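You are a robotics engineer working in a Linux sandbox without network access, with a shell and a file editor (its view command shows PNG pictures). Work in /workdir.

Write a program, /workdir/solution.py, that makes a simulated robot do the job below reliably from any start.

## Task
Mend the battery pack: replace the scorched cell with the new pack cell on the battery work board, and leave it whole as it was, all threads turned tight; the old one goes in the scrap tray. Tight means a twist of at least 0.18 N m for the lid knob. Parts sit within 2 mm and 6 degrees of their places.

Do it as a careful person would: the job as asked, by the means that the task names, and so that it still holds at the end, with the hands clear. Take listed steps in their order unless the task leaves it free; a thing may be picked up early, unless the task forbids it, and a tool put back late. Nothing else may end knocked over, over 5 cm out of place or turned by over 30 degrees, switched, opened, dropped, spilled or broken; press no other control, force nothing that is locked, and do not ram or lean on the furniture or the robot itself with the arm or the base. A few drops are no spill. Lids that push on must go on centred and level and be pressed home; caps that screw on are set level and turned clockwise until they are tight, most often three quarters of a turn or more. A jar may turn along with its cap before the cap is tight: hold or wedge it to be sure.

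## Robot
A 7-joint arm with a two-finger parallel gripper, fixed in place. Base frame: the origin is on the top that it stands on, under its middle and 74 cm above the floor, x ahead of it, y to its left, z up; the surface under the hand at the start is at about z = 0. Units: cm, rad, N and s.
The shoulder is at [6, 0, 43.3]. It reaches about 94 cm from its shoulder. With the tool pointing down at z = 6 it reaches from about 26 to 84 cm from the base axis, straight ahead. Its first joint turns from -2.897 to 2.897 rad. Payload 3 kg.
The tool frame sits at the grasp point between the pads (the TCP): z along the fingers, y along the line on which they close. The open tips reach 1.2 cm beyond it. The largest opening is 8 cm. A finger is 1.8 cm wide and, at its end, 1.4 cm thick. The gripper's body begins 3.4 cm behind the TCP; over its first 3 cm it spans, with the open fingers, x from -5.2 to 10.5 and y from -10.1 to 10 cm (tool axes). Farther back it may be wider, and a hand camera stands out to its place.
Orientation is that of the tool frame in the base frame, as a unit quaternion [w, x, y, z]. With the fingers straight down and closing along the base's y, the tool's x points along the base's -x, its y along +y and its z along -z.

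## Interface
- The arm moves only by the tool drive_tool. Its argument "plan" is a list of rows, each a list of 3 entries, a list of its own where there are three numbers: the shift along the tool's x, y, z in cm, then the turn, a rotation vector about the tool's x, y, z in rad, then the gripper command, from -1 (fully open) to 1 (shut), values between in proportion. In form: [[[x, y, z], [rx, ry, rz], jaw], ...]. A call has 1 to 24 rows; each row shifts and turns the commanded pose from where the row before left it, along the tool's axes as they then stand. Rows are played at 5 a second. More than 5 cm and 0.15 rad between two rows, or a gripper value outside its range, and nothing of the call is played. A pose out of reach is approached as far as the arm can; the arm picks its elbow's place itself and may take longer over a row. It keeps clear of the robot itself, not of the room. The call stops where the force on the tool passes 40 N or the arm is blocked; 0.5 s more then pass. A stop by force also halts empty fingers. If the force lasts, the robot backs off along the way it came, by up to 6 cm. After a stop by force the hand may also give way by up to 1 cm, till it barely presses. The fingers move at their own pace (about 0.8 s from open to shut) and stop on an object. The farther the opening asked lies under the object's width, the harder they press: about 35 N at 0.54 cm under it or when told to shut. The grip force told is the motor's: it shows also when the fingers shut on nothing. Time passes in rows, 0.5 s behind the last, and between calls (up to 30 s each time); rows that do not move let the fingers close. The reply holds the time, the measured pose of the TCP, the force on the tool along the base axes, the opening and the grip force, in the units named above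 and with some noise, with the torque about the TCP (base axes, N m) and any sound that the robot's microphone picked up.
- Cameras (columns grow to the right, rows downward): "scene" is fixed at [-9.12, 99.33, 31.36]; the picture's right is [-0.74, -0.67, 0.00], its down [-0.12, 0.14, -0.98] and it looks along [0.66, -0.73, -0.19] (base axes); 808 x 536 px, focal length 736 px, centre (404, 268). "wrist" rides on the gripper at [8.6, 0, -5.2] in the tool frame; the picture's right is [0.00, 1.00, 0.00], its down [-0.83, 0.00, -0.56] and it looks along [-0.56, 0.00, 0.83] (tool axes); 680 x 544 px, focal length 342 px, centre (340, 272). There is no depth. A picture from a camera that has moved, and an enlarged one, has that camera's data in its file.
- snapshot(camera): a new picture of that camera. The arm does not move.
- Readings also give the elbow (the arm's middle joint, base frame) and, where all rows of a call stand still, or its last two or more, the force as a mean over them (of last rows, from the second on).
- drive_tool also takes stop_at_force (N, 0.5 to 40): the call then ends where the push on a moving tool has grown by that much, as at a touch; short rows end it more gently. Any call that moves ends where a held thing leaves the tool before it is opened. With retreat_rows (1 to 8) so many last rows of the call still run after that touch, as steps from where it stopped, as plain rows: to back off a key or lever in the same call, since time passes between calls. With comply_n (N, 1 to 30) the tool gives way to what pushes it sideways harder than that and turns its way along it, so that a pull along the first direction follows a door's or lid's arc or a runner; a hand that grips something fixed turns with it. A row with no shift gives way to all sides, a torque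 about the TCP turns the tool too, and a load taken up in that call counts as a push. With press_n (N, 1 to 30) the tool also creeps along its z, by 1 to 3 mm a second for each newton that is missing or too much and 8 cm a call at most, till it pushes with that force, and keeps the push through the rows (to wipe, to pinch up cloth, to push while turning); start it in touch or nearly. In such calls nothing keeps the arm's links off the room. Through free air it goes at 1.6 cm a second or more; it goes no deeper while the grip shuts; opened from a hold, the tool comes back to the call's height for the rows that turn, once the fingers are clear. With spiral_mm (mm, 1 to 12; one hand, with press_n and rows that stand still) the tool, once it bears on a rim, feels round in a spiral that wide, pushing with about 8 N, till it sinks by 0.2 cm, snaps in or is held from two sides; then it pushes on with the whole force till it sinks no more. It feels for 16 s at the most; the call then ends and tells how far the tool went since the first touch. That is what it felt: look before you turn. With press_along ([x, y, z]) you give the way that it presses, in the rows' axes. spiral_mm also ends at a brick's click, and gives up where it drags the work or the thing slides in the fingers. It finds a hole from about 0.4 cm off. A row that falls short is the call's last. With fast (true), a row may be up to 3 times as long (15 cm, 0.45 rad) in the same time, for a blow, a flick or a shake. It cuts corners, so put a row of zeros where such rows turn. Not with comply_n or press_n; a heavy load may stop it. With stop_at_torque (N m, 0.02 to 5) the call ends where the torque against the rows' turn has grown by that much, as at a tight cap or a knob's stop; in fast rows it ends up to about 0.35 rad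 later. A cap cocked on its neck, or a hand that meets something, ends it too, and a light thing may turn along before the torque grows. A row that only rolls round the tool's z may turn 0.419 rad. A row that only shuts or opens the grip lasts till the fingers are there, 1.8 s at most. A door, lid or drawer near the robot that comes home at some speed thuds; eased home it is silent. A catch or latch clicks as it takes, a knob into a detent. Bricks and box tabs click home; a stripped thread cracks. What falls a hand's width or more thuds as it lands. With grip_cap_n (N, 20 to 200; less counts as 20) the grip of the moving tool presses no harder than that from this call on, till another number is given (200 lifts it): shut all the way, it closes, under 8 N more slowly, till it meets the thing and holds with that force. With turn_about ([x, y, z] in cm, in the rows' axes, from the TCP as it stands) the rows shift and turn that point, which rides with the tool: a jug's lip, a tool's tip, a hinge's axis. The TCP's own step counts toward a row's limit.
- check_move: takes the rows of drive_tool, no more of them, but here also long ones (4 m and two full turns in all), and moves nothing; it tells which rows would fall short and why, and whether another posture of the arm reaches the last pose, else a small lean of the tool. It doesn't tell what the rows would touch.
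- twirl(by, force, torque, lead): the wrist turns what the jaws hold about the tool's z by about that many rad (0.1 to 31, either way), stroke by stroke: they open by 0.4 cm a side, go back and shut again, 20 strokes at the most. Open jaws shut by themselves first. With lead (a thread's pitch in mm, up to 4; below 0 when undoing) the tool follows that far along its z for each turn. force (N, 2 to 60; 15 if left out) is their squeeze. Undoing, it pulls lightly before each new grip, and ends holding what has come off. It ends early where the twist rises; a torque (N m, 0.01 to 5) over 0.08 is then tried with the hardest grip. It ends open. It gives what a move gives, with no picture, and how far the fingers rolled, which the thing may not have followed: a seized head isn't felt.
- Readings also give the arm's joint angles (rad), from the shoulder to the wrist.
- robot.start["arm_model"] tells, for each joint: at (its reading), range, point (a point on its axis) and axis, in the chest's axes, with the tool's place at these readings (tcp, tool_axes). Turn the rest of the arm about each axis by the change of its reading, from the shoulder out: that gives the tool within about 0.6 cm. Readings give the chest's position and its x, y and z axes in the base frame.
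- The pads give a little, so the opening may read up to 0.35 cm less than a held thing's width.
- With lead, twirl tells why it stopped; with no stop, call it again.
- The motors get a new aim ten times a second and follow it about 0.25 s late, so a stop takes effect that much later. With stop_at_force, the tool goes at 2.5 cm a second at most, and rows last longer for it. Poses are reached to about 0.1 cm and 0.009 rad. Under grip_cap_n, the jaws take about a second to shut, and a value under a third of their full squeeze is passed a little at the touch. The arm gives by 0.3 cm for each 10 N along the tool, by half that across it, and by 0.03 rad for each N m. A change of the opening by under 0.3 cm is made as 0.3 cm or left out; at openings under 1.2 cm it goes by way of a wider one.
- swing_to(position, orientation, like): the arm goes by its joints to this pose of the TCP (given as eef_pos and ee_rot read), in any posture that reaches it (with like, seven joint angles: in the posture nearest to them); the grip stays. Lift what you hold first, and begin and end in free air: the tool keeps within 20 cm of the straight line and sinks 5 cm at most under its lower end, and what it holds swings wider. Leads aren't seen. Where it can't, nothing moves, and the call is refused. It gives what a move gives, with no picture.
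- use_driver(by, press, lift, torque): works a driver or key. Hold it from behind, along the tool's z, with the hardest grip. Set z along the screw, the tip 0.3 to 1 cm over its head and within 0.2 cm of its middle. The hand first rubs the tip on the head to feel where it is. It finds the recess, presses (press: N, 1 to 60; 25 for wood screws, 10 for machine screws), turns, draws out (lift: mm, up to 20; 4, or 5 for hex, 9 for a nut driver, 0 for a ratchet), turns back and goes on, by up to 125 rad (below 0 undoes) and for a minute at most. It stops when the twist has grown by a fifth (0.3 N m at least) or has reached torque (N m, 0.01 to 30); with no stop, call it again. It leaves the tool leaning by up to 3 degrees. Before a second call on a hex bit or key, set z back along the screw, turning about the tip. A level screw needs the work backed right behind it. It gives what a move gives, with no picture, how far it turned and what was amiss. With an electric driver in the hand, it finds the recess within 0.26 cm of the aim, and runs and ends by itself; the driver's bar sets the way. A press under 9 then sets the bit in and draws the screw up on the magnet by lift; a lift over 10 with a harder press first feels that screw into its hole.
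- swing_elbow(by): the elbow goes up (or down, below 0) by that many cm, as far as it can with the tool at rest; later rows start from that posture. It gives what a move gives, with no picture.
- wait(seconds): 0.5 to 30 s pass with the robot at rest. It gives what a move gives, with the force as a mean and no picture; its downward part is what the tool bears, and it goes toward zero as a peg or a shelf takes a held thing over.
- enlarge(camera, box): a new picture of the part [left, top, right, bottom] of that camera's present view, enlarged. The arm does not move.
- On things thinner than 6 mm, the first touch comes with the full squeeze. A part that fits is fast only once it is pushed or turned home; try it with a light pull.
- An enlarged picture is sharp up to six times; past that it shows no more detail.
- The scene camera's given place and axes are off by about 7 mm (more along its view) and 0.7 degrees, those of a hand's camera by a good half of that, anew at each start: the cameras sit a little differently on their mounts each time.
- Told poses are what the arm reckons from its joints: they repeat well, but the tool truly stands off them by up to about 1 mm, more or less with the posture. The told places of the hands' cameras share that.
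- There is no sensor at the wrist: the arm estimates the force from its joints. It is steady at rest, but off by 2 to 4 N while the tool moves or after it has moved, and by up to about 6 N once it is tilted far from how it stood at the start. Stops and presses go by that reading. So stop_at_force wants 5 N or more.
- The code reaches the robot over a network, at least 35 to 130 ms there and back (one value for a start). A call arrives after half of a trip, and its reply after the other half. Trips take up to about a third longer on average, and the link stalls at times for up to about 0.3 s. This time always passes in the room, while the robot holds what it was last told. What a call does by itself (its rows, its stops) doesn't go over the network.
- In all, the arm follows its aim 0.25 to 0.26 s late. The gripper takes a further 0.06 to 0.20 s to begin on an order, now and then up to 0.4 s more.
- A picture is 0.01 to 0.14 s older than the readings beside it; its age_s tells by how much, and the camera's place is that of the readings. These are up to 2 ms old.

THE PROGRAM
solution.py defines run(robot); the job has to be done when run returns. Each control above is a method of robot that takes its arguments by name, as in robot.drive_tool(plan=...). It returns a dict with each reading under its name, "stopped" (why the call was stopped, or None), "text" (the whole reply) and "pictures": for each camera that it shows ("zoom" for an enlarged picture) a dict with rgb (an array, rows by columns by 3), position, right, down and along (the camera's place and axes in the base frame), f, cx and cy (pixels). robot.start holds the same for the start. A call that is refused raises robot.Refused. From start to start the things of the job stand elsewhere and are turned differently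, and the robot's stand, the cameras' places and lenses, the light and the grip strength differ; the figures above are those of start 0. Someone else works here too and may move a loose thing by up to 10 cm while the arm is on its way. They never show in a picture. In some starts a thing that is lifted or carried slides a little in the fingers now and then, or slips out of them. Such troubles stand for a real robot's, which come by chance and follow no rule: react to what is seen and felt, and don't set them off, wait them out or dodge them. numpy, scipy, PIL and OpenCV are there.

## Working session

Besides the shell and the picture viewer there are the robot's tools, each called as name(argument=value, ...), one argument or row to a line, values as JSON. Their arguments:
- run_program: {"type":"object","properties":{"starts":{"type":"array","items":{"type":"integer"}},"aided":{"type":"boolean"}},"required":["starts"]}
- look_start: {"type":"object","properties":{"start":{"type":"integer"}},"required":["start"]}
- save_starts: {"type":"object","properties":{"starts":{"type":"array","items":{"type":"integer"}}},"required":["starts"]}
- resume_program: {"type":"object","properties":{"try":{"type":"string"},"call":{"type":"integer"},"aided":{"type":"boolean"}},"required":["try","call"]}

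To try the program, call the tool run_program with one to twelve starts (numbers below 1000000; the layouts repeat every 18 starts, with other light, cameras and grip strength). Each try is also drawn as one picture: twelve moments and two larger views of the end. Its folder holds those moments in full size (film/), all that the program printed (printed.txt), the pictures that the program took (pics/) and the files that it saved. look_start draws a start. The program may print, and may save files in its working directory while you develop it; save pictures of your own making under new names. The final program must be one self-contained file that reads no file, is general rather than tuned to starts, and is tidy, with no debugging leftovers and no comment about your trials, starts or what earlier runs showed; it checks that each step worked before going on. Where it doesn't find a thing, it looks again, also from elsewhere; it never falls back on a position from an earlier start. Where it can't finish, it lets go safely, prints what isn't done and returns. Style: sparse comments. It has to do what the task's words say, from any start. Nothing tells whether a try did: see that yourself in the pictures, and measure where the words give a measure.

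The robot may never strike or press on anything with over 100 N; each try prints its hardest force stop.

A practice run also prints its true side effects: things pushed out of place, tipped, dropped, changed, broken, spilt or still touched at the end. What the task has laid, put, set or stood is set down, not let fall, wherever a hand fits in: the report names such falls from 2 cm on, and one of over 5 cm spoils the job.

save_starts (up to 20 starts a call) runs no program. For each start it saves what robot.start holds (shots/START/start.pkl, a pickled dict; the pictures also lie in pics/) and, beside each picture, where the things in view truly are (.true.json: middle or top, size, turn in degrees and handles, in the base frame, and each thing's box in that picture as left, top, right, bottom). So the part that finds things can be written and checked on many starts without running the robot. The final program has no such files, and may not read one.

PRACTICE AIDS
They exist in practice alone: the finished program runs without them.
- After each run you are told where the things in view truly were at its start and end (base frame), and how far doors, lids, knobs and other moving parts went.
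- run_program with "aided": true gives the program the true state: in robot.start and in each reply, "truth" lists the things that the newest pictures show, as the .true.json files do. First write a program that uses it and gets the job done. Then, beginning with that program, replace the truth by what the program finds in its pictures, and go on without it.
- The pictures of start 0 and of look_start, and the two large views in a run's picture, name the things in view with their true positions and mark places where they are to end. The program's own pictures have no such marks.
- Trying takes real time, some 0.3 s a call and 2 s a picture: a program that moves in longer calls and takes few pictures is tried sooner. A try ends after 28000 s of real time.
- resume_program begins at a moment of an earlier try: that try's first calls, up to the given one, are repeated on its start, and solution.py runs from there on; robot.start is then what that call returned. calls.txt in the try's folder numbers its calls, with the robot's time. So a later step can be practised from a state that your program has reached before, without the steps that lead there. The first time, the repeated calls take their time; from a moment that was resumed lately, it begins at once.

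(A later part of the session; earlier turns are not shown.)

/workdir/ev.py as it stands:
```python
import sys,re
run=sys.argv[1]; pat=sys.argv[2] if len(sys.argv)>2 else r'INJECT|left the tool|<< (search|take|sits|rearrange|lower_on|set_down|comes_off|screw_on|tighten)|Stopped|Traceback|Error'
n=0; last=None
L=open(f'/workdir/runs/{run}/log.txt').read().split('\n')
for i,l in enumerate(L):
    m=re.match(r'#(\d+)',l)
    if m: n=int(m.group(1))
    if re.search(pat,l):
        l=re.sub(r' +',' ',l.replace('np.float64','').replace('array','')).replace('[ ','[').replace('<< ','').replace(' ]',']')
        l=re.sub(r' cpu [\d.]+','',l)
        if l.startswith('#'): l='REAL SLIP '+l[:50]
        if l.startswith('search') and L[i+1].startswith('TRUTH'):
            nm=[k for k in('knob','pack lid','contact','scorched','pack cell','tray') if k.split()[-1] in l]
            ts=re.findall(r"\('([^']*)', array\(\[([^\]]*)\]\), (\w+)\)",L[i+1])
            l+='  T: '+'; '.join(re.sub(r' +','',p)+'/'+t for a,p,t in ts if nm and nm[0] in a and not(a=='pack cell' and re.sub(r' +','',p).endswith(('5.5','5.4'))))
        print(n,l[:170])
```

```bash
cd /workdir; for r in $(ls runs | tail -2); do echo == $r; python3 ev.py $r 'left the tool|<< (search|take|rearrange|set_down|drag|make_room)|Stopped|Traceback|Error' | cut -c1-140 | head -24; grep -B1 -A1 press_n runs/$r/log.txt | sed 's/ e \[[^F]*F/ F/' | cut -c1-260 | head -8; done
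```

```text
== 021_start103
8 drag first lid knob [-8.24 -7.29 1.71 112.65 34.55]
21 search first lid knob [-8.23 -3.47 1.76 113.21 34.07]  T: -8.3,-4.,2.3/32; 6.7,-0.3,11.4/0
21 rearrange first lid knob False [-8.23 -3.47 1.76 113.21 34.07]
21 make_room first lid knob False [-8.23 -3.47 1.76 113.21 34.07]
30 drag first lid knob [-8.25 -7.32 1.76 113.21 34.07]
45 search first lid knob [-8.23 -3.51 1.73 111.41 33.43]  T: -8.3,-4.2,2.3/32; 6.7,-0.3,11.4/0
45 rearrange first lid knob False [-8.23 -3.51 1.73 111.41 33.43]
45 make_room first lid knob False [-8.23 -3.51 1.73 111.41 33.43]
54 drag first lid knob [-8.25 -7.36 1.73 111.41 33.43]
68 search first lid knob [-8.19 -3.55 1.76 109.48 35.21]  T: -8.3,-4.2,2.3/34; 6.7,-0.3,11.4/0
68 rearrange first lid knob False [-8.19 -3.55 1.76 109.48 35.21]
68 make_room first lid knob False [-8.19 -3.55 1.76 109.48 35.21]
78 drag first lid knob [-8.2 -7.4 1.76 109.48 35.21]
92 search first lid knob [-8.18 -3.74 1.79 106.85 41.89]  T: -8.3,-4.5,2.3/40; 6.7,-0.3,11.4/0
103 take first lid knob True [-8.17 -3.88 1.79 107.19 41.89]
113 set_down first lid knob True [-11.84 -8.04 0. 112.9 0.]
113 rearrange first lid knob True [-11.84 -8.04 0. 112.9 0.]
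124 take first lid knob True [-11.87 -8.16 0. -112.18 0.]
133 set_down first lid knob True [-12.86 -11.04 0. -89.58 0.]
#5 145.7 drive 8 {'stop_at_force': 6} [-8.29 -3.6   5.17] w-1.17 F [-1.2, -0.9, 0.6] 0.14 g 0.0 30.0 q7 0.445 stopped in row 7: the force on the tool changed by as much as was asked; the commanded pose now lies on the row's line, as far along as the tool got
#6 150.4 drive 21 {'press_n': 6, 'press_along': [-0.71, -0.0, 0.704]} [-8.36 -8.75  1.54] w-1.18 F [-9.5, 3.2, 10.8] 0.02 g 0.0 29.2 q7 0.438 
#7 152.5 drive 7  [-8.39 -9.05  6.3 ] w-1.20 F [-2.2, -0.4, -1.0] -0.08 g 0.0 29.5 q7 0.457 
--
#27 200.1 drive 8 {'stop_at_force': 6} [-8.33 -3.53  5.13] w-1.17 F [-1.0, 0.2, 0.3] 0.1 g 0.0 29.5 q7 0.37 stopped in row 8: the force on the tool changed by as much as was asked; the commanded pose now lies on the row's line, as far along as the tool got
#28 204.9 drive 21 {'press_n': 6, 'press_along': [-0.71, -0.0, 0.704]} [-8.33 -8.81  1.51] w-1.18 F [-8.2, 1.6, 10.5] 0.19 g 0.0 29.3 q7 0.372 
#29 206.9 drive 7  [-8.39 -8.98  6.23] w-1.20 F [-0.7, 0.0, -0.9] -0.05 g 0.0 29.0 q7 0.387 
--
== 022_start107
8 drag contact board [1.66 -8.56 1.55 -173.73 176.95]
22 search contact board [3.17 -9.14 1.44 -173.25 180.]  T: 3.1,-9.2,0.8/180
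22 rearrange contact board False [3.17 -9.14 1.44 -173.25 180.]
31 take first lid knob True [-8.74 -11.21 0. -90.23 0.]
40 set_down first lid knob True [-13.95 -11.9 0. -89.59 0.]
40 make_room contact board True [3.17 -9.14 1.44 -173.25 180.]
40 rearrange contact board False [3.17 -9.14 1.44 -173.25 180.]
40 make_room contact board False [3.17 -9.14 1.44 -173.25 180.]
40 drag contact board [3.17 -9.14 1.44 -173.25 180.]
54 search contact board [3.16 -9.15 1.44 -173.24 180.]  T: 3.1,-9.2,0.8/180
54 rearrange contact board False [3.16 -9.15 1.44 -173.24 180.]
54 make_room contact board False [3.16 -9.15 1.44 -173.24 180.]
54 drag contact board [3.16 -9.15 1.44 -173.24 180.]
68 search contact board [3.17 -9.14 1.44 -173.24 180.]  T: 3.1,-9.2,0.8/180
68 rearrange contact board False [3.17 -9.14 1.44 -173.24 180.]
68 make_room contact board False [3.17 -9.14 1.44 -173.24 180.]
68 drag contact board [3.17 -9.14 1.44 -173.24 180.]
82 search contact board [3.17 -9.14 1.44 -173.2 180.]  T: 3.1,-9.2,0.8/180
82 rearrange contact board False [3.17 -9.14 1.44 -173.2 180.]
82 make_room contact board False [3.17 -9.14 1.44 -173.2 180.]
82 drag contact board [3.17 -9.14 1.44 -173.2 180.]
96 search contact board [3.17 -9.14 1.44 -173.24 180.]  T: 3.1,-9.2,0.8/180
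96 rearrange contact board False [3.17 -9.14 1.44 -173.24 180.]
96 make_room contact board False [3.17 -9.14 1.44 -173.24 180.]
#5 531.0 drive 8 {'stop_at_force': 6} [-1.56 -6.17  2.98] w1.55 F [-0.2, 0.4, -0.5] 0.05 g 0.0 23.3 q7 -2.482 stopped in row 7: the force on the tool changed by as much as was asked; the commanded pose now lies on the row's line, as far along as the tool got
#6 535.7 drive 21 {'press_n': 6, 'press_along': [0.257, -0.0, 0.966]} [ 3.53 -8.28  2.88] w1.53 F [-0.9, -1.0, 5.4] 0.03 g 0.0 23.5 q7 -2.428 
#7 537.6 drive 7  [ 3.52 -8.26  7.54] w1.53 F [0.0, -0.8, -0.4] -0.16 g 0.0 23.2 q7 -2.414 
```

```bash
cd /workdir && ls && wc -l src/*.py && cat build.sh && cat src/e_hand.py
```

```text
__pycache__
b1.py
b2.py
b3.py
b4.py
b5.py
b6.py
b7.py
b8.py
bm.py
build.sh
cams.pkl
cap.py
cap2.py
dv.py
ed.py
ev.py
lg.sh
mkres.py
mont.py
old
pics
pr.py
rp.py
runs
seg.sh
shots
solution.py
src
st.py
start0
stuck.py
t1.py
t10.py
t11.py
t12.py
t13.py
t14.py
t15.py
t16.py
t17.py
t18.py
t19.py
t2.py
t20.py
t21.py
t22.py
t23.py
t24.py
t25.py
t26.py
t27.py
t28.py
t3.py
t4.py
t5.py
t6.py
t7.py
t8.py
t9.py
tr.py
v
world.py
x1.py
x2.py
x3.py
x4.py
x5.py
x6.py
x7.py
xlib.py
  278 src/a_geom.py
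  331 src/b_see.py
  261 src/c_arm.py
  337 src/d_world.py
  323 src/e_hand.py
  282 src/f_job.py
   70 src/z_dev.py
 1882 total
#!/bin/bash
cd /workdir; cat src/a_geom.py src/b_see.py src/c_arm.py src/d_world.py src/e_hand.py src/f_job.py > solution.py
[ "$1" = final ] || cat src/z_dev.py $1 >> solution.py
python3 -m pyflakes solution.py 2>/dev/null; python3 -m py_compile solution.py; wc -l solution.py


# Taking things and setting them down

SPARE = 1.4
LEANS = (0, .26, -.26, .52, -.52, .79, -.79, 1.05, -1.05)
PAD_SPOTS = ((0, 0), (0, .4), (0, .7), (.35, .87), (-.35, .87), (.6, .62), (-.6, .62))

# turns: quarter turns then left to do. release: the part's pose at the end. path: the tool's poses while it is laid flat.
Way = namedtuple('Way', 'cost turns grasp width release path')


def usual_grasps(shape):
    """Ways to hold an upright part: a cost and the tool's pose in the part's frame."""
    turns = [np.pi / 8] if shape is KNOB else [0] if shape.order > 1 else [0, np.pi]
    leans = (0, .2, -.2, .35, .5) if shape is OLD_CELL else (0,)
    return [(rank + 3 * abs(lean), flat(z=z, yaw=turn) @ pitch(lean) @ DOWN)
            for (rank, z), turn, lean in product(enumerate(shape.holds), turns, leans)]


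def ways_to_flip(shape):
    """Ways to turn a long part off its back: held near one end, it is stood on the other and drawn down flat."""
    slab = shape.prisms[0]
    half, width, z = slab.high[0], 2 * slab.high[1], .7 * slab.z0 + .3 * slab.z1
    for end, (aside, back) in product((flat(), flat(yaw=np.pi)), PAD_SPOTS[1:]):
        path, hover = [], max(1.5 - z - back, 0)
        for s in np.linspace(0, 1, 37):
            # The lower end is dragged along a little, so that it cannot jam against the table.
            part = flat(2 * min(3 * s - 1, 0) - half, 0, s * hover) @ pitch(1.3 * (s - 1)) @ flat(half)
            grasp = flat(half - 3, 0, z) @ pitch(-.79 - 2.35 * s) @ flat(yaw=np.pi) @ flat(aside, 0, -back)
            path.append((end @ grasp, end @ part @ grasp))
        yield Way(abs(aside) + back + 2, 0, path[0][0], width, np.eye(4), [tool for _, tool in path])


def ways_to_right(shape, T):
    """Ways to take a part however it lies and to set it down turned about the line on which the fingers close."""
    T = shape.standing(T, 0)
    own, ways = Space(apply(T, shape.skin)), {}
    falls = shape.order < 9
    for number, (spin, (pinch, width)) in enumerate(product(shape.variants(shape.spin(T)), shape.pinches)):
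        pinch, boxes = spin @ pinch, hand_boxes(width + .5)
        line, point = (T @ pinch)[:3, 1], (T @ pinch)[:3, 3]
        if abs(line[2]) > (.72 if shape.order == 1 else .4):
            continue
        rests = [pitch(quarter * np.pi / 2) @ inv(pinch) for quarter in range(4)]
        releases = [(shape.turns_from_upright(rest), abs(short), shape.standing(pitch(short) @ rest, 0))
                    for rest in rests if shape.turns_from_upright(rest) is not None
                    for short in ((0, .26, -.26) if falls else (0,))]
        down = unit(line * line[2] - [0, 0, 1])
        for side, lean, (aside, back) in product((1, -1) if shape.order == 1 else (1,), LEANS, PAD_SPOTS):
            tool = frame(point, np.c_[np.cross(side * line, down), side * line, down]) @ pitch(lean) @ flat(aside, 0, -back)
            if own.gaps(tool, boxes).min() < .19:
                continue
            grasp = inv(T) @ tool
            cost = abs(aside) + back + abs(lean) + 4 * abs(line[2]) + .1 * norm(pinch[:3, 3] - shape.middle)
            for turns, short, release in releases:
                hover = max(.25 - lowest(release @ grasp, boxes).min(), 0)
                if hover <= 1.6 * falls and (release @ grasp)[2, 2] < -.45:
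                    total = cost + 8 * turns + 3 * hover + 4 * short + (np.pi - tilt(release @ grasp)) ** 2
                    way, key = Way(total, turns, grasp, width, flat(z=hover) @ release, []), (number, side, lean, turns)
                    ways[key] = min(ways.get(key, way), way, key=first)
    flips = [way for way in ways_to_flip(shape) if own.gaps(T @ way.grasp, hand_boxes(way.width + .5)).min() > .19
             ] if shape.order == 1 and T[2, 2] < -.9 else []
    return sorted([*ways.values(), *flips], key=first)


class Handler(Observer):
    """Takes things, watches them in the fingers and sets them down."""

    def __init__(self, robot):
        super().__init__(robot)
        self.seen_grip = self.grip_quality = None

    def free_places(self, body, release=np.eye(4)):
        """Poses, each with a cost, at which a part can be let go in that attitude: in the tray or on bare ground."""
        shape, yaws = body.shape, np.arange(8) * TURN / 8
        release = flat(*-apply(release, shape.middle)[:2]) @ release
        if body is self.old:
            room = [4.9, 3.4] - np.abs(apply(release, shape.corners)[:, :2]).max()
            return [(.3 * np.hypot(x, y), self.tray.T @ flat(*room * [x, y], TRAY_FLOOR, yaw) @ release)
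                    for x, y, yaw in product(np.linspace(-1, 1, 5), (-1, 0, 1), yaws)]
        taken = np.any([self.footprint(other, 6 if other in (self.new, self.tray) else 3)
                        for other in self.things(body, self.bench)], 0)
        spots = []
        for yaw, z in product(yaws, (0, BOARD_TOP)):
            outline = self.footprint(Body(shape, self.bench.T @ flat(yaw=yaw) @ release), 1)
            bare = cv2.erode(np.uint8((self.ground == z) & ~taken), np.uint8(outline), borderValue=0,
                             anchor=(-int(GRID_X[0]), -int(GRID_Y[0])))
            spots += [(GRID_X[j], GRID_Y[i], z, yaw) for i, j in np.argwhere(bare)]
        spots = np.reshape(spots, (-1, 4))
        costs = .05 * norm(spots[:, :2] - self.local(body.middle)[:2], axis=1) + .15 * np.maximum(spots[:, 1] - 4, 0)
        thinned = np.unique((np.linspace(0, 1, min(len(spots), 400), endpoint=False) ** 3 * len(spots)).astype(int))
        return [(costs[i], self.bench.T @ flat(*spots[i]) @ release) for i in np.argsort(costs, kind='stable')[thinned]]

    def ranked(self, space, poses, grasps, width):
        """Poses of a part with their costs, best first, where the hand has room for each of the grasps."""
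        now = wrist_turn(self.arm.aim)
        options = [(cost + sum(space.cost(T @ grasp, width + SPARE) for grasp in grasps)
                    + .1 * abs(wrist_turn(T @ grasps[0]) - now), T) for cost, T in poses]
        return sorted((option for option in options if np.isfinite(option[0])), key=first)

    def best_grasp(self, body, goals=None):
        """For an upright part: a cost, its pose, the grasp and the one of the goals to put it at; None without room."""
        shape, space, options = body.shape, self.space(body), []
        for cost, grasp in usual_grasps(shape) if tilt(body.T) < .35 else ():
            starts = self.ranked(space, [(cost, T) for T in shape.variants(body.T, 24)], [grasp], shape.width)
            ends = self.ranked(space, goals, [grasp], shape.width) if starts and goals else starts
            if ends:
                options.append((starts[0][0] + ends[0][0], starts[0][1], grasp, ends[0][1]))
        return min(options, key=first, default=None)

    def pick(self, body, goals=None):
        """Tries to take a part upright, so that it can be put at one of the goals; gives that goal, or None."""
        if best := self.best_grasp(body, goals):
            _, body.T, grasp, goal = best
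            return goal if self.take(body, grasp, body.shape.width) else None
        if not (self.rearrange(body) or self.make_room(body)):
            self.drag(body)
            self.search(body)
        return None

    def rearrange(self, body):
        """Sets down a part that lies badly nearer to upright, or else where that can be done; False if there is no way."""
        ways, space, rest = ways_to_right(body.shape, body.T), self.space(), self.space(body)
        options = [(way.cost + space.cost(body.T @ way.grasp, way.width + SPARE), way) for way in ways]
        for _, way in sorted((option for option in options if np.isfinite(option[0])), key=first):
            later = [ways[0].grasp] * bool(way.turns > ways[0].turns and way.release[2, :3] @ body.T[2, :3] > .99)
            if self.ranked(rest, self.free_places(body, way.release), (way.path[::9] or [way.grasp]) + later, way.width):
                if self.take(body, way.grasp, way.width):
                    self.park(way.release, way.path, later)
                return True
        return False

    def make_room(self, body):
        """Moves a loose part away from one that it crowds; False where there is none to move."""
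        loose = [(cdist(body.skin, other.skin).min(), other) for other in self.things(body)
                 if other in (self.lid, self.contact, self.new, *self.knobs) and not self.in_pack(other)]
        for gap, other in sorted(loose, key=first):
            if gap < 3.5 and self.best_grasp(other):
                self.ground[self.footprint(body, 7)] = np.nan
                self.shift(other)
                return True
        return False

    def strokes(self, body):
        """Shifts that would tip a part off its edge or bring it out into the open, each with a cost."""
        shape, rest, skin = body.shape, self.space(body), body.skin[::5]
        heights = rest.points[:, 2] - skin[:, 2].min()
        for way in lift(circle(1., 16), 0):
            along, end = way @ body.T[:3, 2], skin + 5.5 * way
            rolls = shape.order > 8 and abs(along) < .9
            clear = all(rest.gaps(flat(*s * way + [0, 0, .5]) @ body.T, shape.boxes).min() > .1 for s in (1.5, 3, 4.5))
            if shape.turns_from_upright(body.T) is None and along < -.75:
                yield 10 * along, 3 * way
            elif clear and not rolls and self.local(end)[:, 1].min() > GRID_Y[0]:
                gaps = cdist(rest.points[:, :2], end[:, :2])
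                yield sum(10 * np.exp(-gaps[heights > z].min(0) / scale).mean() for z, scale in ((.3, 2), (4.5, 6))), 5.5 * way

    def drags(self, body):
        """Ways to draw a part along under the shut fingertips: a cost, the hand's pose and the stroke."""
        whole, rest, skin, strokes = self.space(), self.space(body), body.skin, list(self.strokes(body))
        for aside in (0, -5, 5) if body.shape.order == 1 else (0,):
            patch = skin[norm(skin[:, :2] - (body.middle + aside * body.T[:3, 0])[:2], axis=1) < 1.6]
            spot = patch[patch[:, 2] > patch[:, 2].max() - .25].mean(0)
            for yaw, lean in product(np.arange(16) * TURN / 16, LEANS[:7]):
                tool = flat(*spot, yaw) @ pitch(lean) @ DOWN @ flat(.9 * np.sign(lean), 0, -1.2)
                cost = whole.cost(flat(z=.6) @ tool, 0) + abs(lean) + .2 * abs(aside)
                for crowding, stroke in strokes if np.isfinite(cost) else ():
                    yield cost + crowding + sum(rest.cost(flat(*s * stroke) @ tool, 0) for s in (.5, 1)) / 2, tool, stroke

    def drag(self, body):
        """Draws along a part that the fingers cannot get round."""
        arm = self.arm
        cost, tool, stroke = min(self.drags(body), key=first, default=(np.inf, None, None))
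        if np.isfinite(cost):
            arm.open(0)
            if self.travel(flat(z=.8) @ tool):
                arm.rise(-1.1, step=.2, stop_at_force=6)
                arm.go(flat(*stroke) @ arm.aim, step=.3, press_n=6, press_along=(-tool[2, :3]).round(3).tolist())
                body.T = flat(*.7 * stroke) @ body.T
                arm.rise(5)
            arm.open(body.shape.width + SPARE)

    def take(self, body, grasp, width):
        """Goes to a part, grips it and draws it up clear of what is round it."""
        arm, planned = self.arm, body.T
        arm.open(width + SPARE)
        if not (self.travel(planned @ grasp @ flat(z=-5)) and self.measure(body, [arm.look()])):
            self.search(body)
            return False
        tool = body.T @ grasp
        if norm(body.T[:3, 3] - planned[:3, 3]) > .6 or self.space(body).gaps(tool, hand_boxes(width + SPARE)).min() < .08:
            return False
        if arm.go(tool @ flat(z=-2.5), tool, step=.6, stop_at_force=10):
            arm.settle(tool, turn=body.shape.order == 1, within=.03 if body.middle[2] > 5 else .08)
            if self.seize(body, width):
                self.draw_out()
                return True
        self.let_go(width)
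        self.search(body)
        return False

    def seize(self, body, width):
        """Shuts the fingers on a resting part and notes how it sits in them."""
        arm = self.arm
        if abs(arm.close() - width) > .3:
            return False
        view = arm.look()
        line = view.tool[:3, 1]
        body.T = rough = flat(*line * (line @ (view.tool[:3, 3] - body.middle))) @ body.T
        if body.shape is KNOB and tilt(body.T) < .3:
            self.align_lobes(body, [view])
        roll = .015 * (body.shape.order > 8 and tilt(body.T) < .3)
        slack = [.2, .1, 0, roll, roll, 0 if roll else .05]
        quality = fit([view], [(body, slack, flat(*view.tool[:3, 3], heading(view.tool)))], self.things(body), (.3, .15, .06))[0]
        if quality < .3 or norm(body.T[:3, 3] - rough[:3, 3]) > .5:
            body.T = rough
        body.confirmed = False
        self.held, self.grip, arm.holding = body, inv(view.tool) @ body.T, arm.opening
        self.grip_quality, self.seen_grip = self.fit_grip(view, self.grip)
        return True

    def draw_out(self):
        space, body = self.space(), self.held
        clear = (z for z in np.arange(1, 11, .5) if space.gaps(flat(z=z) @ body.T, body.shape.boxes).min() > .7)
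        self.arm.rise(next(clear, 11), step=.6)

    def fit_grip(self, view, grip, freedom=1.):
        trial = Body(self.held.shape, view.tool @ grip)
        slack = freedom * np.array([.5, .05, .5, .02 if trial.shape.order > 8 else .002, .1, .02])
        quality = fit([view], [(trial, slack, view.tool)], (), (.5, .25, .12, .06))[0]
        return quality, inv(view.tool) @ trial.T

    def check_grip(self):
        """Looks whether the held part has slid in the fingers, and notes how it sits then."""
        view = self.arm.look()
        unmoved = max(self.fit_grip(view, grip, 1e-5)[0] for grip in (self.grip, self.seen_grip))
        quality, seen = self.fit_grip(view, self.seen_grip)
        if quality < .7 * self.grip_quality:
            slides = [twist([x, 0, z, 0, angle, 0]) for x, z, angle in product((-.6, 0, .6), (-.2, .4, 1), (-.2, 0, .2))]
            quality, seen = max([(quality, seen), *(self.fit_grip(view, slide @ self.seen_grip) for slide in slides)], key=first)
        if .85 * quality > unmoved and quality > .5 * self.grip_quality:
            self.grip = self.seen_grip = seen
        self.held.T = view.tool @ self.grip
        return view

    def let_go(self, width=None):
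        arm = self.arm
        if self.held:
            self.held.T = arm.pose @ self.grip
        self.held = None
        arm.open((width or arm.opening) + SPARE)
        arm.go(arm.aim @ flat(z=-4.5), step=1.2)

    def set_down(self, goal, path):
        """Lets the held part down at goal and sees that it stays there; False, still holding it, where that is not free."""
        arm, body, tray = self.arm, self.held, self.tray.T

        def tool():
            return goal @ (path[0] if path else inv(self.grip))

        arrived = self.travel(flat(z=2.2) @ tool())
        view = self.check_grip()
        if body is self.old:
            if not self.measure(self.tray, [view]):
                self.search(self.tray)
            if not np.allclose(self.tray.T[:2], tray[:2], atol=.3):
                return False
        if arrived and arm.go(flat(z=.8) @ tool(), step=.6, stop_at_force=12):
            arm.go(flat(z=.1 if path else -.1) @ tool(), step=.3, stop_at_force=8)
        if arm.pose[2, 3] > tool()[2, 3] + .6:
            arm.rise(2)
            self.ground[self.footprint(Body(body.shape, goal), 2)] = np.nan
            return False
        if path:
            arm.follow([goal @ pose for pose in path[1:]], stop_at_force=20)
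            self.grip = inv(path[-1])
        self.let_go()
        body.T = self.resting(body.shape, body.T)
        if not self.measure(body, [arm.look()]):
            self.search(body)
        return True

    def park(self, release=np.eye(4), path=(), later=()):
        """Sets the held part down at a free place, if it can be done at one where the later grasps have room."""
        body, arm = self.held, self.arm
        for _ in range(4):
            space, places, grasps = self.space(), self.free_places(body, release), path[::9] or [inv(self.grip)]
            goals = self.ranked(space, places, [*grasps, *later], arm.opening) or self.ranked(space, places, grasps, arm.opening)
            if goals and self.set_down(goals[0][1], path):
                return
        raise Trouble(f'there is no free place for the {body.name}')

    def search(self, body, views=()):
        """Searches, and at last also under the loose lid, which is hollow."""
        try:
            super().search(body, views)
        except Missing:
            covered = self.lid.T
            if self.held or body.shape not in (CONTACT, KNOB) or covered[2, 3] > SLOT_RIM:
                raise
            self.ground[self.footprint(self.lid, 3)] = np.nan
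            self.persist(self.shift, self.lid)
            body.T = covered
            super().search(body)

    def shift(self, body):
        if self.pick(body) is None:
            return False
        self.park()
        return True

    def persist(self, attempt, *args):
        """Repeats an attempt till it succeeds, finding the part again whenever it has slipped."""
        for _ in range(14):
            try:
                if attempt(*args):
                    return
            except Lost:
                body = self.held
                self.let_go(body.shape.width)
                self.search(body)
        raise Trouble('repeated attempts failed')
```

```bash
cd /workdir && cat src/f_job.py && cat src/c_arm.py
```

```text
# The job

STROKE = 5.4


class Mender(Handler):
    def on_stud(self, part):
        x, y, z = apply(inv(self.case.T), part.T[:3, 3])
        return part.shape is KNOB and np.hypot(abs(x) - STUDS[1], y) < .5 and z > LID_SEAT and tilt(part.T) < .35

    def fetch(self, part):
        """Tries to get a part into the hand, upright."""
        if not self.on_stud(part):
            return self.pick(part) is not None
        if self.unscrew(part):
            self.draw_out()
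        return self.held is part

    def remove(self, part):
        if self.in_pack(part) and self.fetch(part):
            self.park()
        return not self.in_pack(part)

    # Knobs

    def reach_knob(self, knob, turn):
        """Brings the open fingers round a knob on its stud, with the wrist turned so far from its middle."""
        arm = self.arm

        def tool():
            return upright(knob.T[:3, 3] + [0, 0, KNOB.holds[0]], mid_heading(knob.T[:3, 3]) + turn)

        arm.open(KNOB.width + SPARE)
        if self.travel(flat(z=3) @ tool()) and self.measure(knob, [arm.look()]):
            if arm.go(flat(z=1.5) @ tool(), tool(), step=.6, stop_at_force=10):
                arm.settle(tool())
                return True
            arm.rise(3)
        self.search(knob)
        return False

    def grip_knob(self, knob, **options):
        if abs(self.arm.close(**options) - KNOB.width) < .35:
            return True
        self.let_go(KNOB.width)
        self.search(knob)
        return False

    def turn_knob(self, knob, angle):
        """Turns the gripped knob counter-clockwise, following its thread."""
        rise = min(THREAD * angle / TURN, KNOB_LOOSE + .03 - knob.T[2, 3])
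        self.arm.roll(angle, rise)
        knob.T = flat(z=rise) @ knob.T

    def unscrew(self, knob):
        """Turns a knob off its stud and ends holding it."""
        arm = self.arm
        if not self.reach_knob(knob, -STROKE / 2):
            return False
        for _ in range(9):
            if not self.grip_knob(knob):
                return False
            self.turn_knob(knob, STROKE)
            if knob.T[2, 3] > KNOB_LOOSE and self.comes_off(knob):
                return True
            arm.open(KNOB.width + 1.2)
            arm.roll(-STROKE)
        raise Trouble('a lid knob does not come off')

    def comes_off(self, knob):
        """Lifts the gripped knob a little and sees whether the pack stays behind."""
        arm, stud = self.arm, knob.T[:3, 3]
        knob.T = flat(*arm.pose[:2, 3], arm.pose[2, 3] - KNOB.holds[0])
        if not self.seize(knob, KNOB.width):
            return False
        lid, others = Body(LID, self.lid.T), self.things(self.lid)
        fit([arm.look()], [(lid, [.1, .1, .05, 0, .005, .005])], [*others, knob], (.3, .12, .06))
        before = lid.T
        arm.rise(.5, step=.25)
        view = arm.look()
        knob.T = view.tool @ self.grip
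        fit([view], [(lid, [.02, .02, .3, .005, .03, .002])], [*others, knob], (.5, .25, .12, .06))
        if apply(lid.T @ inv(before), stud)[2] - stud[2] < .17:
            return True
        arm.rise(-.5, step=.25)
        knob.T, self.held = flat(*stud), None
        return False

    def screw_on(self, knob, x):
        """Fetches a knob, sets it on its stud and runs it most of the way down."""
        arm = self.arm
        self.inspect_case()
        if not self.fetch(knob):
            return False
        stud = self.seat(x, KNOB_LOOSE)[:3, 3]
        yaw = mid_heading(stud) + STROKE / 2 + wrap(heading(arm.pose @ self.grip) - heading(arm.pose))
        if not self.insert(flat(*stud, yaw), STUD_TOP):
            return False
        axis = flat(*(arm.aim @ self.grip)[:3, 3])
        start = inv(axis) @ arm.aim
        arm.follow([axis @ flat(z=-s * THREAD * STROKE / TURN, yaw=-s * STROKE) @ start for s in np.linspace(0, 1, 41)[1:]])
        self.let_go()
        knob.T = self.seat(x, KNOB_LOOSE - THREAD * STROKE / TURN)
        if not self.reach_knob(knob, STROKE / 2):
            return False
        for stroke in range(3):
            if stroke:
                arm.roll(-.2)
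                arm.roll(STROKE)
                arm.settle(knob.T @ flat(z=KNOB.holds[0]))
            if not self.grip_knob(knob):
                return False
            self.turn_knob(knob, .2 - STROKE)
            arm.open(KNOB.width + 1.2)
        self.let_go(KNOB.width)
        return True

    def tighten(self, knob):
        """Turns a knob till the fingers slide round it, which takes about twice the twist asked for."""
        arm = self.arm
        if not self.reach_knob(knob, STROKE / 2):
            return False
        for _ in range(10):
            if wrist_turn(arm.aim) < -1.5:
                arm.roll(STROKE / 2 - wrist_turn(arm.aim))
            arm.settle(knob.T @ flat(z=KNOB.holds[0]))
            if not self.grip_knob(knob, grip_cap_n=35):
                return False
            if arm.roll(-2 - wrist_turn(arm.aim), 0, .12, stop_at_torque=.3):
                arm.open(KNOB.width + 1.2)
                continue
            self.align_lobes(knob, [arm.look()])
            before = heading(knob.T)
            arm.roll(-.4, 0, .1)
            arm.stay(3)
            arm.open(KNOB.width + 1.2)
            seen = self.align_lobes(knob, [arm.look()]) > .5
            if seen and -wrap(heading(knob.T) - before + .25, TURN / 8) + .25 < .2:
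                self.let_go(KNOB.width)
                return True
        self.let_go(KNOB.width)
        return False

    def fasten(self, knob, x):
        if self.on_stud(knob) and self.tighten(knob) and self.sits(knob, x, KNOB_SEAT):
            return True
        self.persist(self.screw_on, knob, x)
        return False

    # Cells

    def find_scorched(self):
        """Notes the slot whose cell has no white ring."""
        view = self.inspect_case()
        rings = [apply(self.seat(x, CELL_SEAT), lift(circle(.53), 6.45)) for x in SLOTS]
        whiteness = [np.median(sample(view.rgb, view.project(ring)).min(1)) for ring in rings]
        darkest, second = np.argsort(whiteness)[:2]
        if whiteness[darkest] > .5 * whiteness[second]:
            self.view_of(self.case.T[:3, 3], 20, heading(self.arm.aim) + np.pi)
            return False
        self.slot = SLOTS[darkest]
        self.cells = [Body(CELL, self.seat(x, CELL_SEAT)) for x in SLOTS if x != self.slot]
        self.old.T = self.seat(self.slot, CELL_SEAT)
        return True

    def scrap(self):
        if not self.measure(self.tray, [self.view_of(self.tray.middle, 20, heading(self.arm.aim))]):
            self.search(self.tray)
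        if self.pick(self.old, self.free_places(self.old)) is not None:
            self.park()
        return self.in_tray(self.old.middle)

    def renew(self):
        return self.mount(self.new, self.slot, CELL_SEAT, SLOT_RIM)

    # Putting parts in

    def lower_on(self, seat, entry, feel):
        """Lowers the held part to its seat, which it first meets with its foot at the height entry."""
        arm, shape = self.arm, self.held.shape
        tool, depth = seat @ inv(self.grip), entry + .25 - seat[2, 3]
        if not arm.go(flat(z=depth + 1) @ tool, flat(z=depth) @ tool, step=.8, stop_at_force=10):
            return False
        arm.settle(flat(z=depth) @ tool, self.grip[:3, 3], turn=shape.order == 1)

        def left():
            return (arm.pose @ self.grip)[2, 3] - seat[2, 3]

        arm.rise(-left() - .1, step=.3, stop_at_force=9)
        if left() < (.12 if shape is KNOB else .4):
            return True
        if left() > depth - .7:
            if not feel:
                return False
            arm.stay(10, press_n=8, spiral_mm=2)
        arm.rise(-left() - .1, step=.3, stop_at_force=9)
        return left() < (.3 if shape is KNOB else .4)

    def insert(self, seat, entry):
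        """Brings the held part to its seat; where it does not go in, parks it."""
        arm, part = self.arm, self.held
        place, hover = inv(self.case.T) @ seat, max(entry, CONTACT_SEAT) + 1.2 - seat[2, 3]
        aside = flat(y=-2.3 * (part is self.new), z=hover)
        for attempt in range(4):
            if not self.travel(self.case.T @ aside @ place @ inv(self.grip)):
                break
            view = self.check_grip()
            if attempt:
                self.measure(self.case, [view], .3)
            seat = self.case.T @ place
            arm.go(flat(z=hover) @ seat @ inv(self.grip), step=1.5)
            if self.lower_on(seat, entry, attempt > 0):
                return True
            arm.rise(seat[2, 3] + hover - (arm.pose @ self.grip)[2, 3], step=.6)
        self.park()
        return False

    def mount(self, part, x, z, entry):
        self.inspect_case()
        seat = self.pick(part, [(0, T) for T in part.shape.variants(self.seat(x, z))])
        if seat is None or not self.insert(seat, entry):
            return False
        self.let_go()
        return self.sits(part, x, z)

    def sits(self, part, x, z):
        """Looks along the pack and at its side to see whether a part is in its place, the right way up."""
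        shape, views = part.shape, [self.inspect_case()]
        views.append(self.view_of(self.seat(x, 0) @ [0, -6, 0, 1], 16.5, heading(self.case.T) + np.pi / 2))
        part.T = seat = self.seat(x, z)
        if shape is KNOB:
            self.align_lobes(part, views)
        quality = fit(views, [(part, [.3, .3, .3, .03, .03, .03 * (shape.order < 9)])], self.things(part))[0]
        if quality < .55:
            self.search(part)
        elif shape is CELL:
            self.find_plus_end(part)
        raised = (apply(part.T, shape.corners) - apply(seat, shape.corners))[:, 2]
        return norm(part.T[:2, 3] - seat[:2, 3]) < .25 and np.abs(raised).max() < (.25 if shape is KNOB else .35)

    # The whole

    def steps(self):
        """What there is to do, in order: a description, an attempt and its arguments."""
        knobs = list(zip(self.knobs, STUDS))
        return [('find the pack, the new cell and the tray', self.survey),
                *((f'take off the {part.name}', self.remove, part) for part in (*self.knobs, self.lid, self.contact)),
                ('tell which cell is scorched', self.find_scorched),
                ('put the scorched cell in the tray', self.scrap),
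                ('put the new cell in', self.renew),
                ('put back the contact board', self.mount, self.contact, 0, CONTACT_SEAT, STUD_TOP - .2),
                ('put back the lid', self.mount, self.lid, 0, LID_SEAT, STUD_TOP),
                *((f'screw on the {knob.name}', self.screw_on, knob, x) for knob, x in knobs),
                *((f'tighten the {knob.name}', self.fasten, knob, x) for knob, x in (*knobs[::-1], knobs[1]))]

    def withdraw(self):
        """Sets down what is still held and takes the hand away."""
        arm = self.arm
        with suppress(Trouble, Lost, self.robot.Refused):
            if self.held:
                self.park()
        with suppress(Lost, self.robot.Refused):
            if arm.holding:
                arm.rise(-arm.aim[2, 3], step=.5, stop_at_force=8)
        with suppress(self.robot.Refused):
            if arm.jaw == 1:
                self.let_go()
            arm.rise(max(26 - arm.aim[2, 3], 0), step=2)


def run(robot):
    mender = Mender(robot)
    steps = mender.steps()
    try:
        while steps:
            mender.persist(*steps[0][1:])
            steps.pop(0)
    except (Trouble, robot.Refused) as trouble:
        print(f'Stopped: {trouble}. Not done:', '; '.join(dict.fromkeys(step[0] for step in steps)))
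    mender.withdraw()


# Moving

DOWN = pitch(np.pi)
SHOULDER, WRIST = np.array([6, 0, 43.3]), np.array([0, 0, -21])


class Trouble(Exception):
    """The job cannot go on."""


class OutOfReach(Trouble):
    """The hand cannot get to a place."""


class Missing(Trouble):
    """A thing is nowhere to be seen."""


class Lost(Exception):
    """The held part has left the fingers."""


def upright(p, yaw):
    return flat(*p, yaw) @ DOWN


def mid_heading(p):
    """The tool's heading at p with the last joint in the middle of its range."""
    return np.arctan2(p[1], p[0] - SHOULDER[0]) + .785


def leans(tool):
    return tool[2, 2] > -.955


def posture(tool):
    """With the elbow up: the reach from shoulder to wrist, the wrist's bend and the last joint's turn from its middle."""
    to_hand = apply(tool, WRIST) - SHOULDER
    forearm = to_hand * [1, 1, 0]
    for _ in range(4 if leans(tool) else 1):
        spoke = unit(forearm @ tool[:3, :2])
        to_wrist = to_hand - 8.8 * tool[:3, :2] @ spoke
        reach = norm(to_wrist)
        slope = np.arcsin(to_wrist[2] / reach) - np.arccos(min((reach ** 2 + 476) / (78.6 * reach), 1)) - .21
        forearm = np.r_[unit(to_wrist[:2]) * np.cos(slope), np.sin(slope)]
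    bend = np.arctan2(forearm @ tool[:3, :2] @ spoke, forearm @ tool[:3, 2])
    return reach, bend, wrap(np.arctan2(-spoke[1], -spoke[0]) - .785)


def wrist_turn(tool):
    return posture(tool)[2]


def straightened(tool):
    """The upright pose from which the wrist bends into a leaning one without turning its last joint."""
    p = [*apply(tool, WRIST)[:2], tool[2, 3]]
    return upright(p, mid_heading(p) + wrist_turn(tool)) if leans(tool) else tool


def awkwardness(tool):
    """How hard a pose is for the arm; infinite where it is out of reach."""
    reach, bend, turn = posture(tool)
    swing = abs(wrap(heading(tool) - mid_heading(apply(tool, WRIST)) - turn)) if leans(tool) else 0
    if not (24 < reach < 71 and bend > (.15 + .1 * swing if leans(tool) else -.45) and abs(turn) < 2.72 and swing < 2.1):
        return np.inf
    return .03 * turn ** 2 + .1 * max(reach - 66, 0) + .2 * swing ** 2 + 4 * max(.15 - bend, 0)


def reachable(tool):
    return np.isfinite(awkwardness(tool))


def glide(start, goal, step):
    """Poses from start to goal, eased at both ends, the way round that the wrist can turn."""
    yaws = heading(start), heading(goal)
    turn = wrap(yaws[1] - yaws[0])
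    turn += TURN * np.round((wrist_turn(goal) - wrist_turn(start) - turn) / TURN)
    lean = flat(yaw=-yaws[0]) @ frame(R=start[:3, :3])
    bend = untwist(flat(yaw=-yaws[1]) @ frame(R=goal[:3, :3]) @ inv(lean))
    shift = goal[:3, 3] - start[:3, 3]
    rows = max(norm(shift) / step, (abs(turn) + norm(bend)) / .14)
    count = int(np.ceil(rows)) + (2 if rows > 1.5 else 0)
    pace = np.ones(max(count, 1))
    if count > 3:
        pace[[1, -2]], pace[[0, -1]] = .7, .3
    return [flat(*start[:3, 3] + s * shift, yaws[0] + s * turn) @ twist(s * bend) @ lean
            for s in np.cumsum(pace) / pace.sum()]


class Arm:
    def __init__(self, robot):
        self.robot, self.camera, self.holding = robot, Camera(), None
        self.offset, self.jaw, self.reply = np.zeros(6), -1., robot.start
        self.aim = self.reading

    @property
    def reading(self):
        w, x, y, z = self.reply['ee_rot']
        return frame(self.reply['eef_pos'], Rotation.from_quat([x, y, z, w]).as_matrix())

    @property
    def pose(self):
        """The tool's pose, made to agree with the told poses of its camera."""
        T = self.reading
        return frame(T[:3, 3] + self.offset[:3], (twist(self.offset) @ T)[:3, :3])

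    @property
    def opening(self):
        return self.reply['grip_width']

    def look(self):
        view = View(self.robot.snapshot(camera='wrist')['pictures']['wrist'], self.camera, self.opening)
        offset = untwist(view.tool @ inv(self.reading))
        offset[:3] = view.tool[:3, 3] - self.reading[:3, 3]
        self.offset += (offset - self.offset) * (.4 if self.offset.any() else 1)
        return view

    def zoom(self, view, p):
        """An enlarged picture round the point p of the present view."""
        corner = np.clip(view.project(p) - [75, 60], 0, np.array(view.raw.shape[1::-1]) - [150, 120]).astype(int)
        reply = self.robot.enlarge(camera='wrist', box=[*corner.tolist(), *(corner + [150, 120]).tolist()])
        return View(reply['pictures']['zoom'], self.camera)

    def play(self, rows, **options):
        """Plays rows of shift and turn; False where the arm stopped short."""
        for offset in range(0, len(rows), 24):
            start, plan = self.aim, []
            for row in rows[offset:offset + 24]:
                plan.append([list(map(float, row[:3])), list(map(float, row[3:])), self.jaw])
                self.aim = self.aim @ twist(row)
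            self.reply = self.robot.drive_tool(plan=plan, **options)
            stopped, here = self.reply['stopped'], self.reading
            lag = untwist(inv(self.aim) @ here)
            astray = norm(lag[:3]) > 1.2 or norm(lag[3:]) > .1
            if stopped and 'on the row' in self.reply['text'] and 'stop_at_torque' not in options:
                way = unit(self.aim[:3, 3] - start[:3, 3])
                self.aim = frame(start[:3, 3] + way * (way @ (here - start)[:3, 3]), self.aim[:3, :3])
            elif 'press_n' in options:
                self.aim = frame(here[:3, 3], self.aim[:3, :3])
            elif stopped or astray:
                self.aim = here
            if self.holding and (self.opening < self.holding - .5 or 'left the tool' in self.reply['text']):
                self.holding = None
                raise Lost
            if stopped or astray:
                return False
        return True

    def follow(self, poses, **options):
        rows, aim = [], self.aim
        for pose in poses:
            step = untwist(inv(aim) @ pose)
            rows.append(np.r_[step[:3].round(2), step[3:].round(3)])
            aim = aim @ twist(rows[-1])
        return self.play(rows, **options)

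    def raise_elbow(self):
        if abs(self.reply['joint angles'][4]) > .25:
            with suppress(self.robot.Refused):
                self.reply = self.robot.swing_elbow(by=30)
            self.resync()

    def unwind(self):
        """Goes up as far as it can and then, by its joints, into the usual posture."""
        self.rise(max(30 - self.aim[2, 3], 0), step=1.5)
        out = unit((self.aim[:3, 3] - SHOULDER) * [1, 1, 0])
        p = SHOULDER + 45 * out
        x, y, z, w = Rotation.from_matrix(upright(p, mid_heading(p))[:3, :3]).as_quat().tolist()
        like = [float(np.arctan2(out[1], out[0])), 0, 0, 2.2, 0, 1, -.785]
        self.reply = self.robot.swing_to(position=p.tolist(), orientation=[w, x, y, z], like=like)
        self.aim = self.reading

    def resync(self):
        lag = untwist(inv(self.aim) @ self.reading)
        if norm(lag[:3]) > .3 or norm(lag[3:]) > .025:
            self.aim = self.reading

    def go(self, *goals, step=4., **options):
        poses = [self.aim]
        for goal in goals:
            if not np.allclose(goal, poses[-1], atol=2e-3):
                poses += glide(poses[-1], goal, step)
        return self.follow(poses[1:], **options)

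    def rise(self, height, step=1., **options):
        return self.go(flat(z=height) @ self.aim, step=step, **options)

    def settle(self, goal, point=(0, 0, 0), turn=False, within=.03):
        """Corrects the aim till a point of the tool, and if asked its heading, are where they are at goal."""
        for _ in range(7):
            here = apply(self.pose, point)
            miss, yaw = apply(goal, point) - here, turn * wrap(heading(goal) - heading(self.pose))
            if norm(miss[:2]) < within and abs(miss[2]) < .08 and abs(yaw) < within / 10:
                return
            miss = .75 * miss * min(1, .5 / norm(miss))
            self.follow([flat(*here + miss, .75 * yaw) @ flat(*-here) @ self.aim])

    def roll(self, angle, rise=0., rate=.41, **options):
        """Rolls the tool counter-clockwise as seen from above."""
        count = int(np.ceil(abs(angle) / rate))
        marks = np.linspace(0, 1, count + 1)[:, None] * [0, 0, -rise, 0, 0, -angle]
        return self.play(np.diff(np.c_[marks[:, :3].round(2), marks[:, 3:].round(3)], axis=0), **options)

    def stay(self, rows=1, **options):
        return self.play(np.zeros((rows, 6)), **options)

    def open(self, width):
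        self.holding, jaw = None, float(np.clip(1 - width / 4, -1, 1))
        if jaw != self.jaw:
            self.jaw = jaw
            self.stay()

    def close(self, **options):
        self.jaw = 1.
        self.stay(2, **options)
        return self.opening


def hand_boxes(opening):
    """The hand as boxes in the tool frame."""
    half = opening / 2
    boxes = [[[-2.5, -10.1, -5], [2.5, 10.1, -3.4]], [[-3.2, -10.4, -11], [3.2, 10.4, -5]],
             [[-5.2, -6, -11], [0, 6, -4.6]], [[7.4, -1.6, -9], [10.5, 1.6, -4.6]],
             [[0, -1.6, -11], [11.8, 1.6, -6.2]], [[-8, -8, -32], [8, 8, -11]]]
    for inner, outer, x, back, tip in ((0, 1.45, .92, -1, 1.2), (.3, 2.8, 1.1, -3.4, -1)):
        boxes += [[[-x, half + inner, back], [x, half + outer, tip]], [[-x, -half - outer, back], [x, -half - inner, tip]]]
    return np.array(boxes)


def lowest(T, boxes):
    """The height of each box, given in the frame T, above the table."""
    return apply(T, boxes.mean(1))[:, 2] - (boxes[:, 1] - boxes[:, 0]) @ np.abs(T[2, :3]) / 2


class Space:
    """The table and what stands on it."""

    def __init__(self, points):
        self.points = points.astype(np.float32)

    def gaps(self, T, boxes):
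        """How far each box, given in the frame T, is from the nearest thing."""
        centres, halves = boxes.mean(1), (boxes[:, 1] - boxes[:, 0]) / 2
        world, extents = apply(T, centres), halves @ np.abs(T[:3, :3]).T
        gaps = lowest(T, boxes)
        around = ((self.points > (world - extents).min(0) - 3) & (self.points < (world + extents).max(0) + 3)).all(1)
        if around.any():
            local = apply(inv(T), self.points[around])
            outside = np.maximum(np.abs(local - centres[:, None]) - halves[:, None], 0)
            gaps = np.minimum(gaps, np.sqrt((outside ** 2).sum(2).min(1)))
        return np.minimum(gaps, 3)

    def cost(self, tool, opening):
        """How cramped and awkward a pose of the hand is; infinite where it does not fit."""
        cost = awkwardness(tool)
        if np.isinf(cost):
            return cost
        gaps = self.gaps(tool, hand_boxes(opening))
        return cost + np.exp(-gaps / .6).sum() if gaps.min() > .17 else np.inf
```

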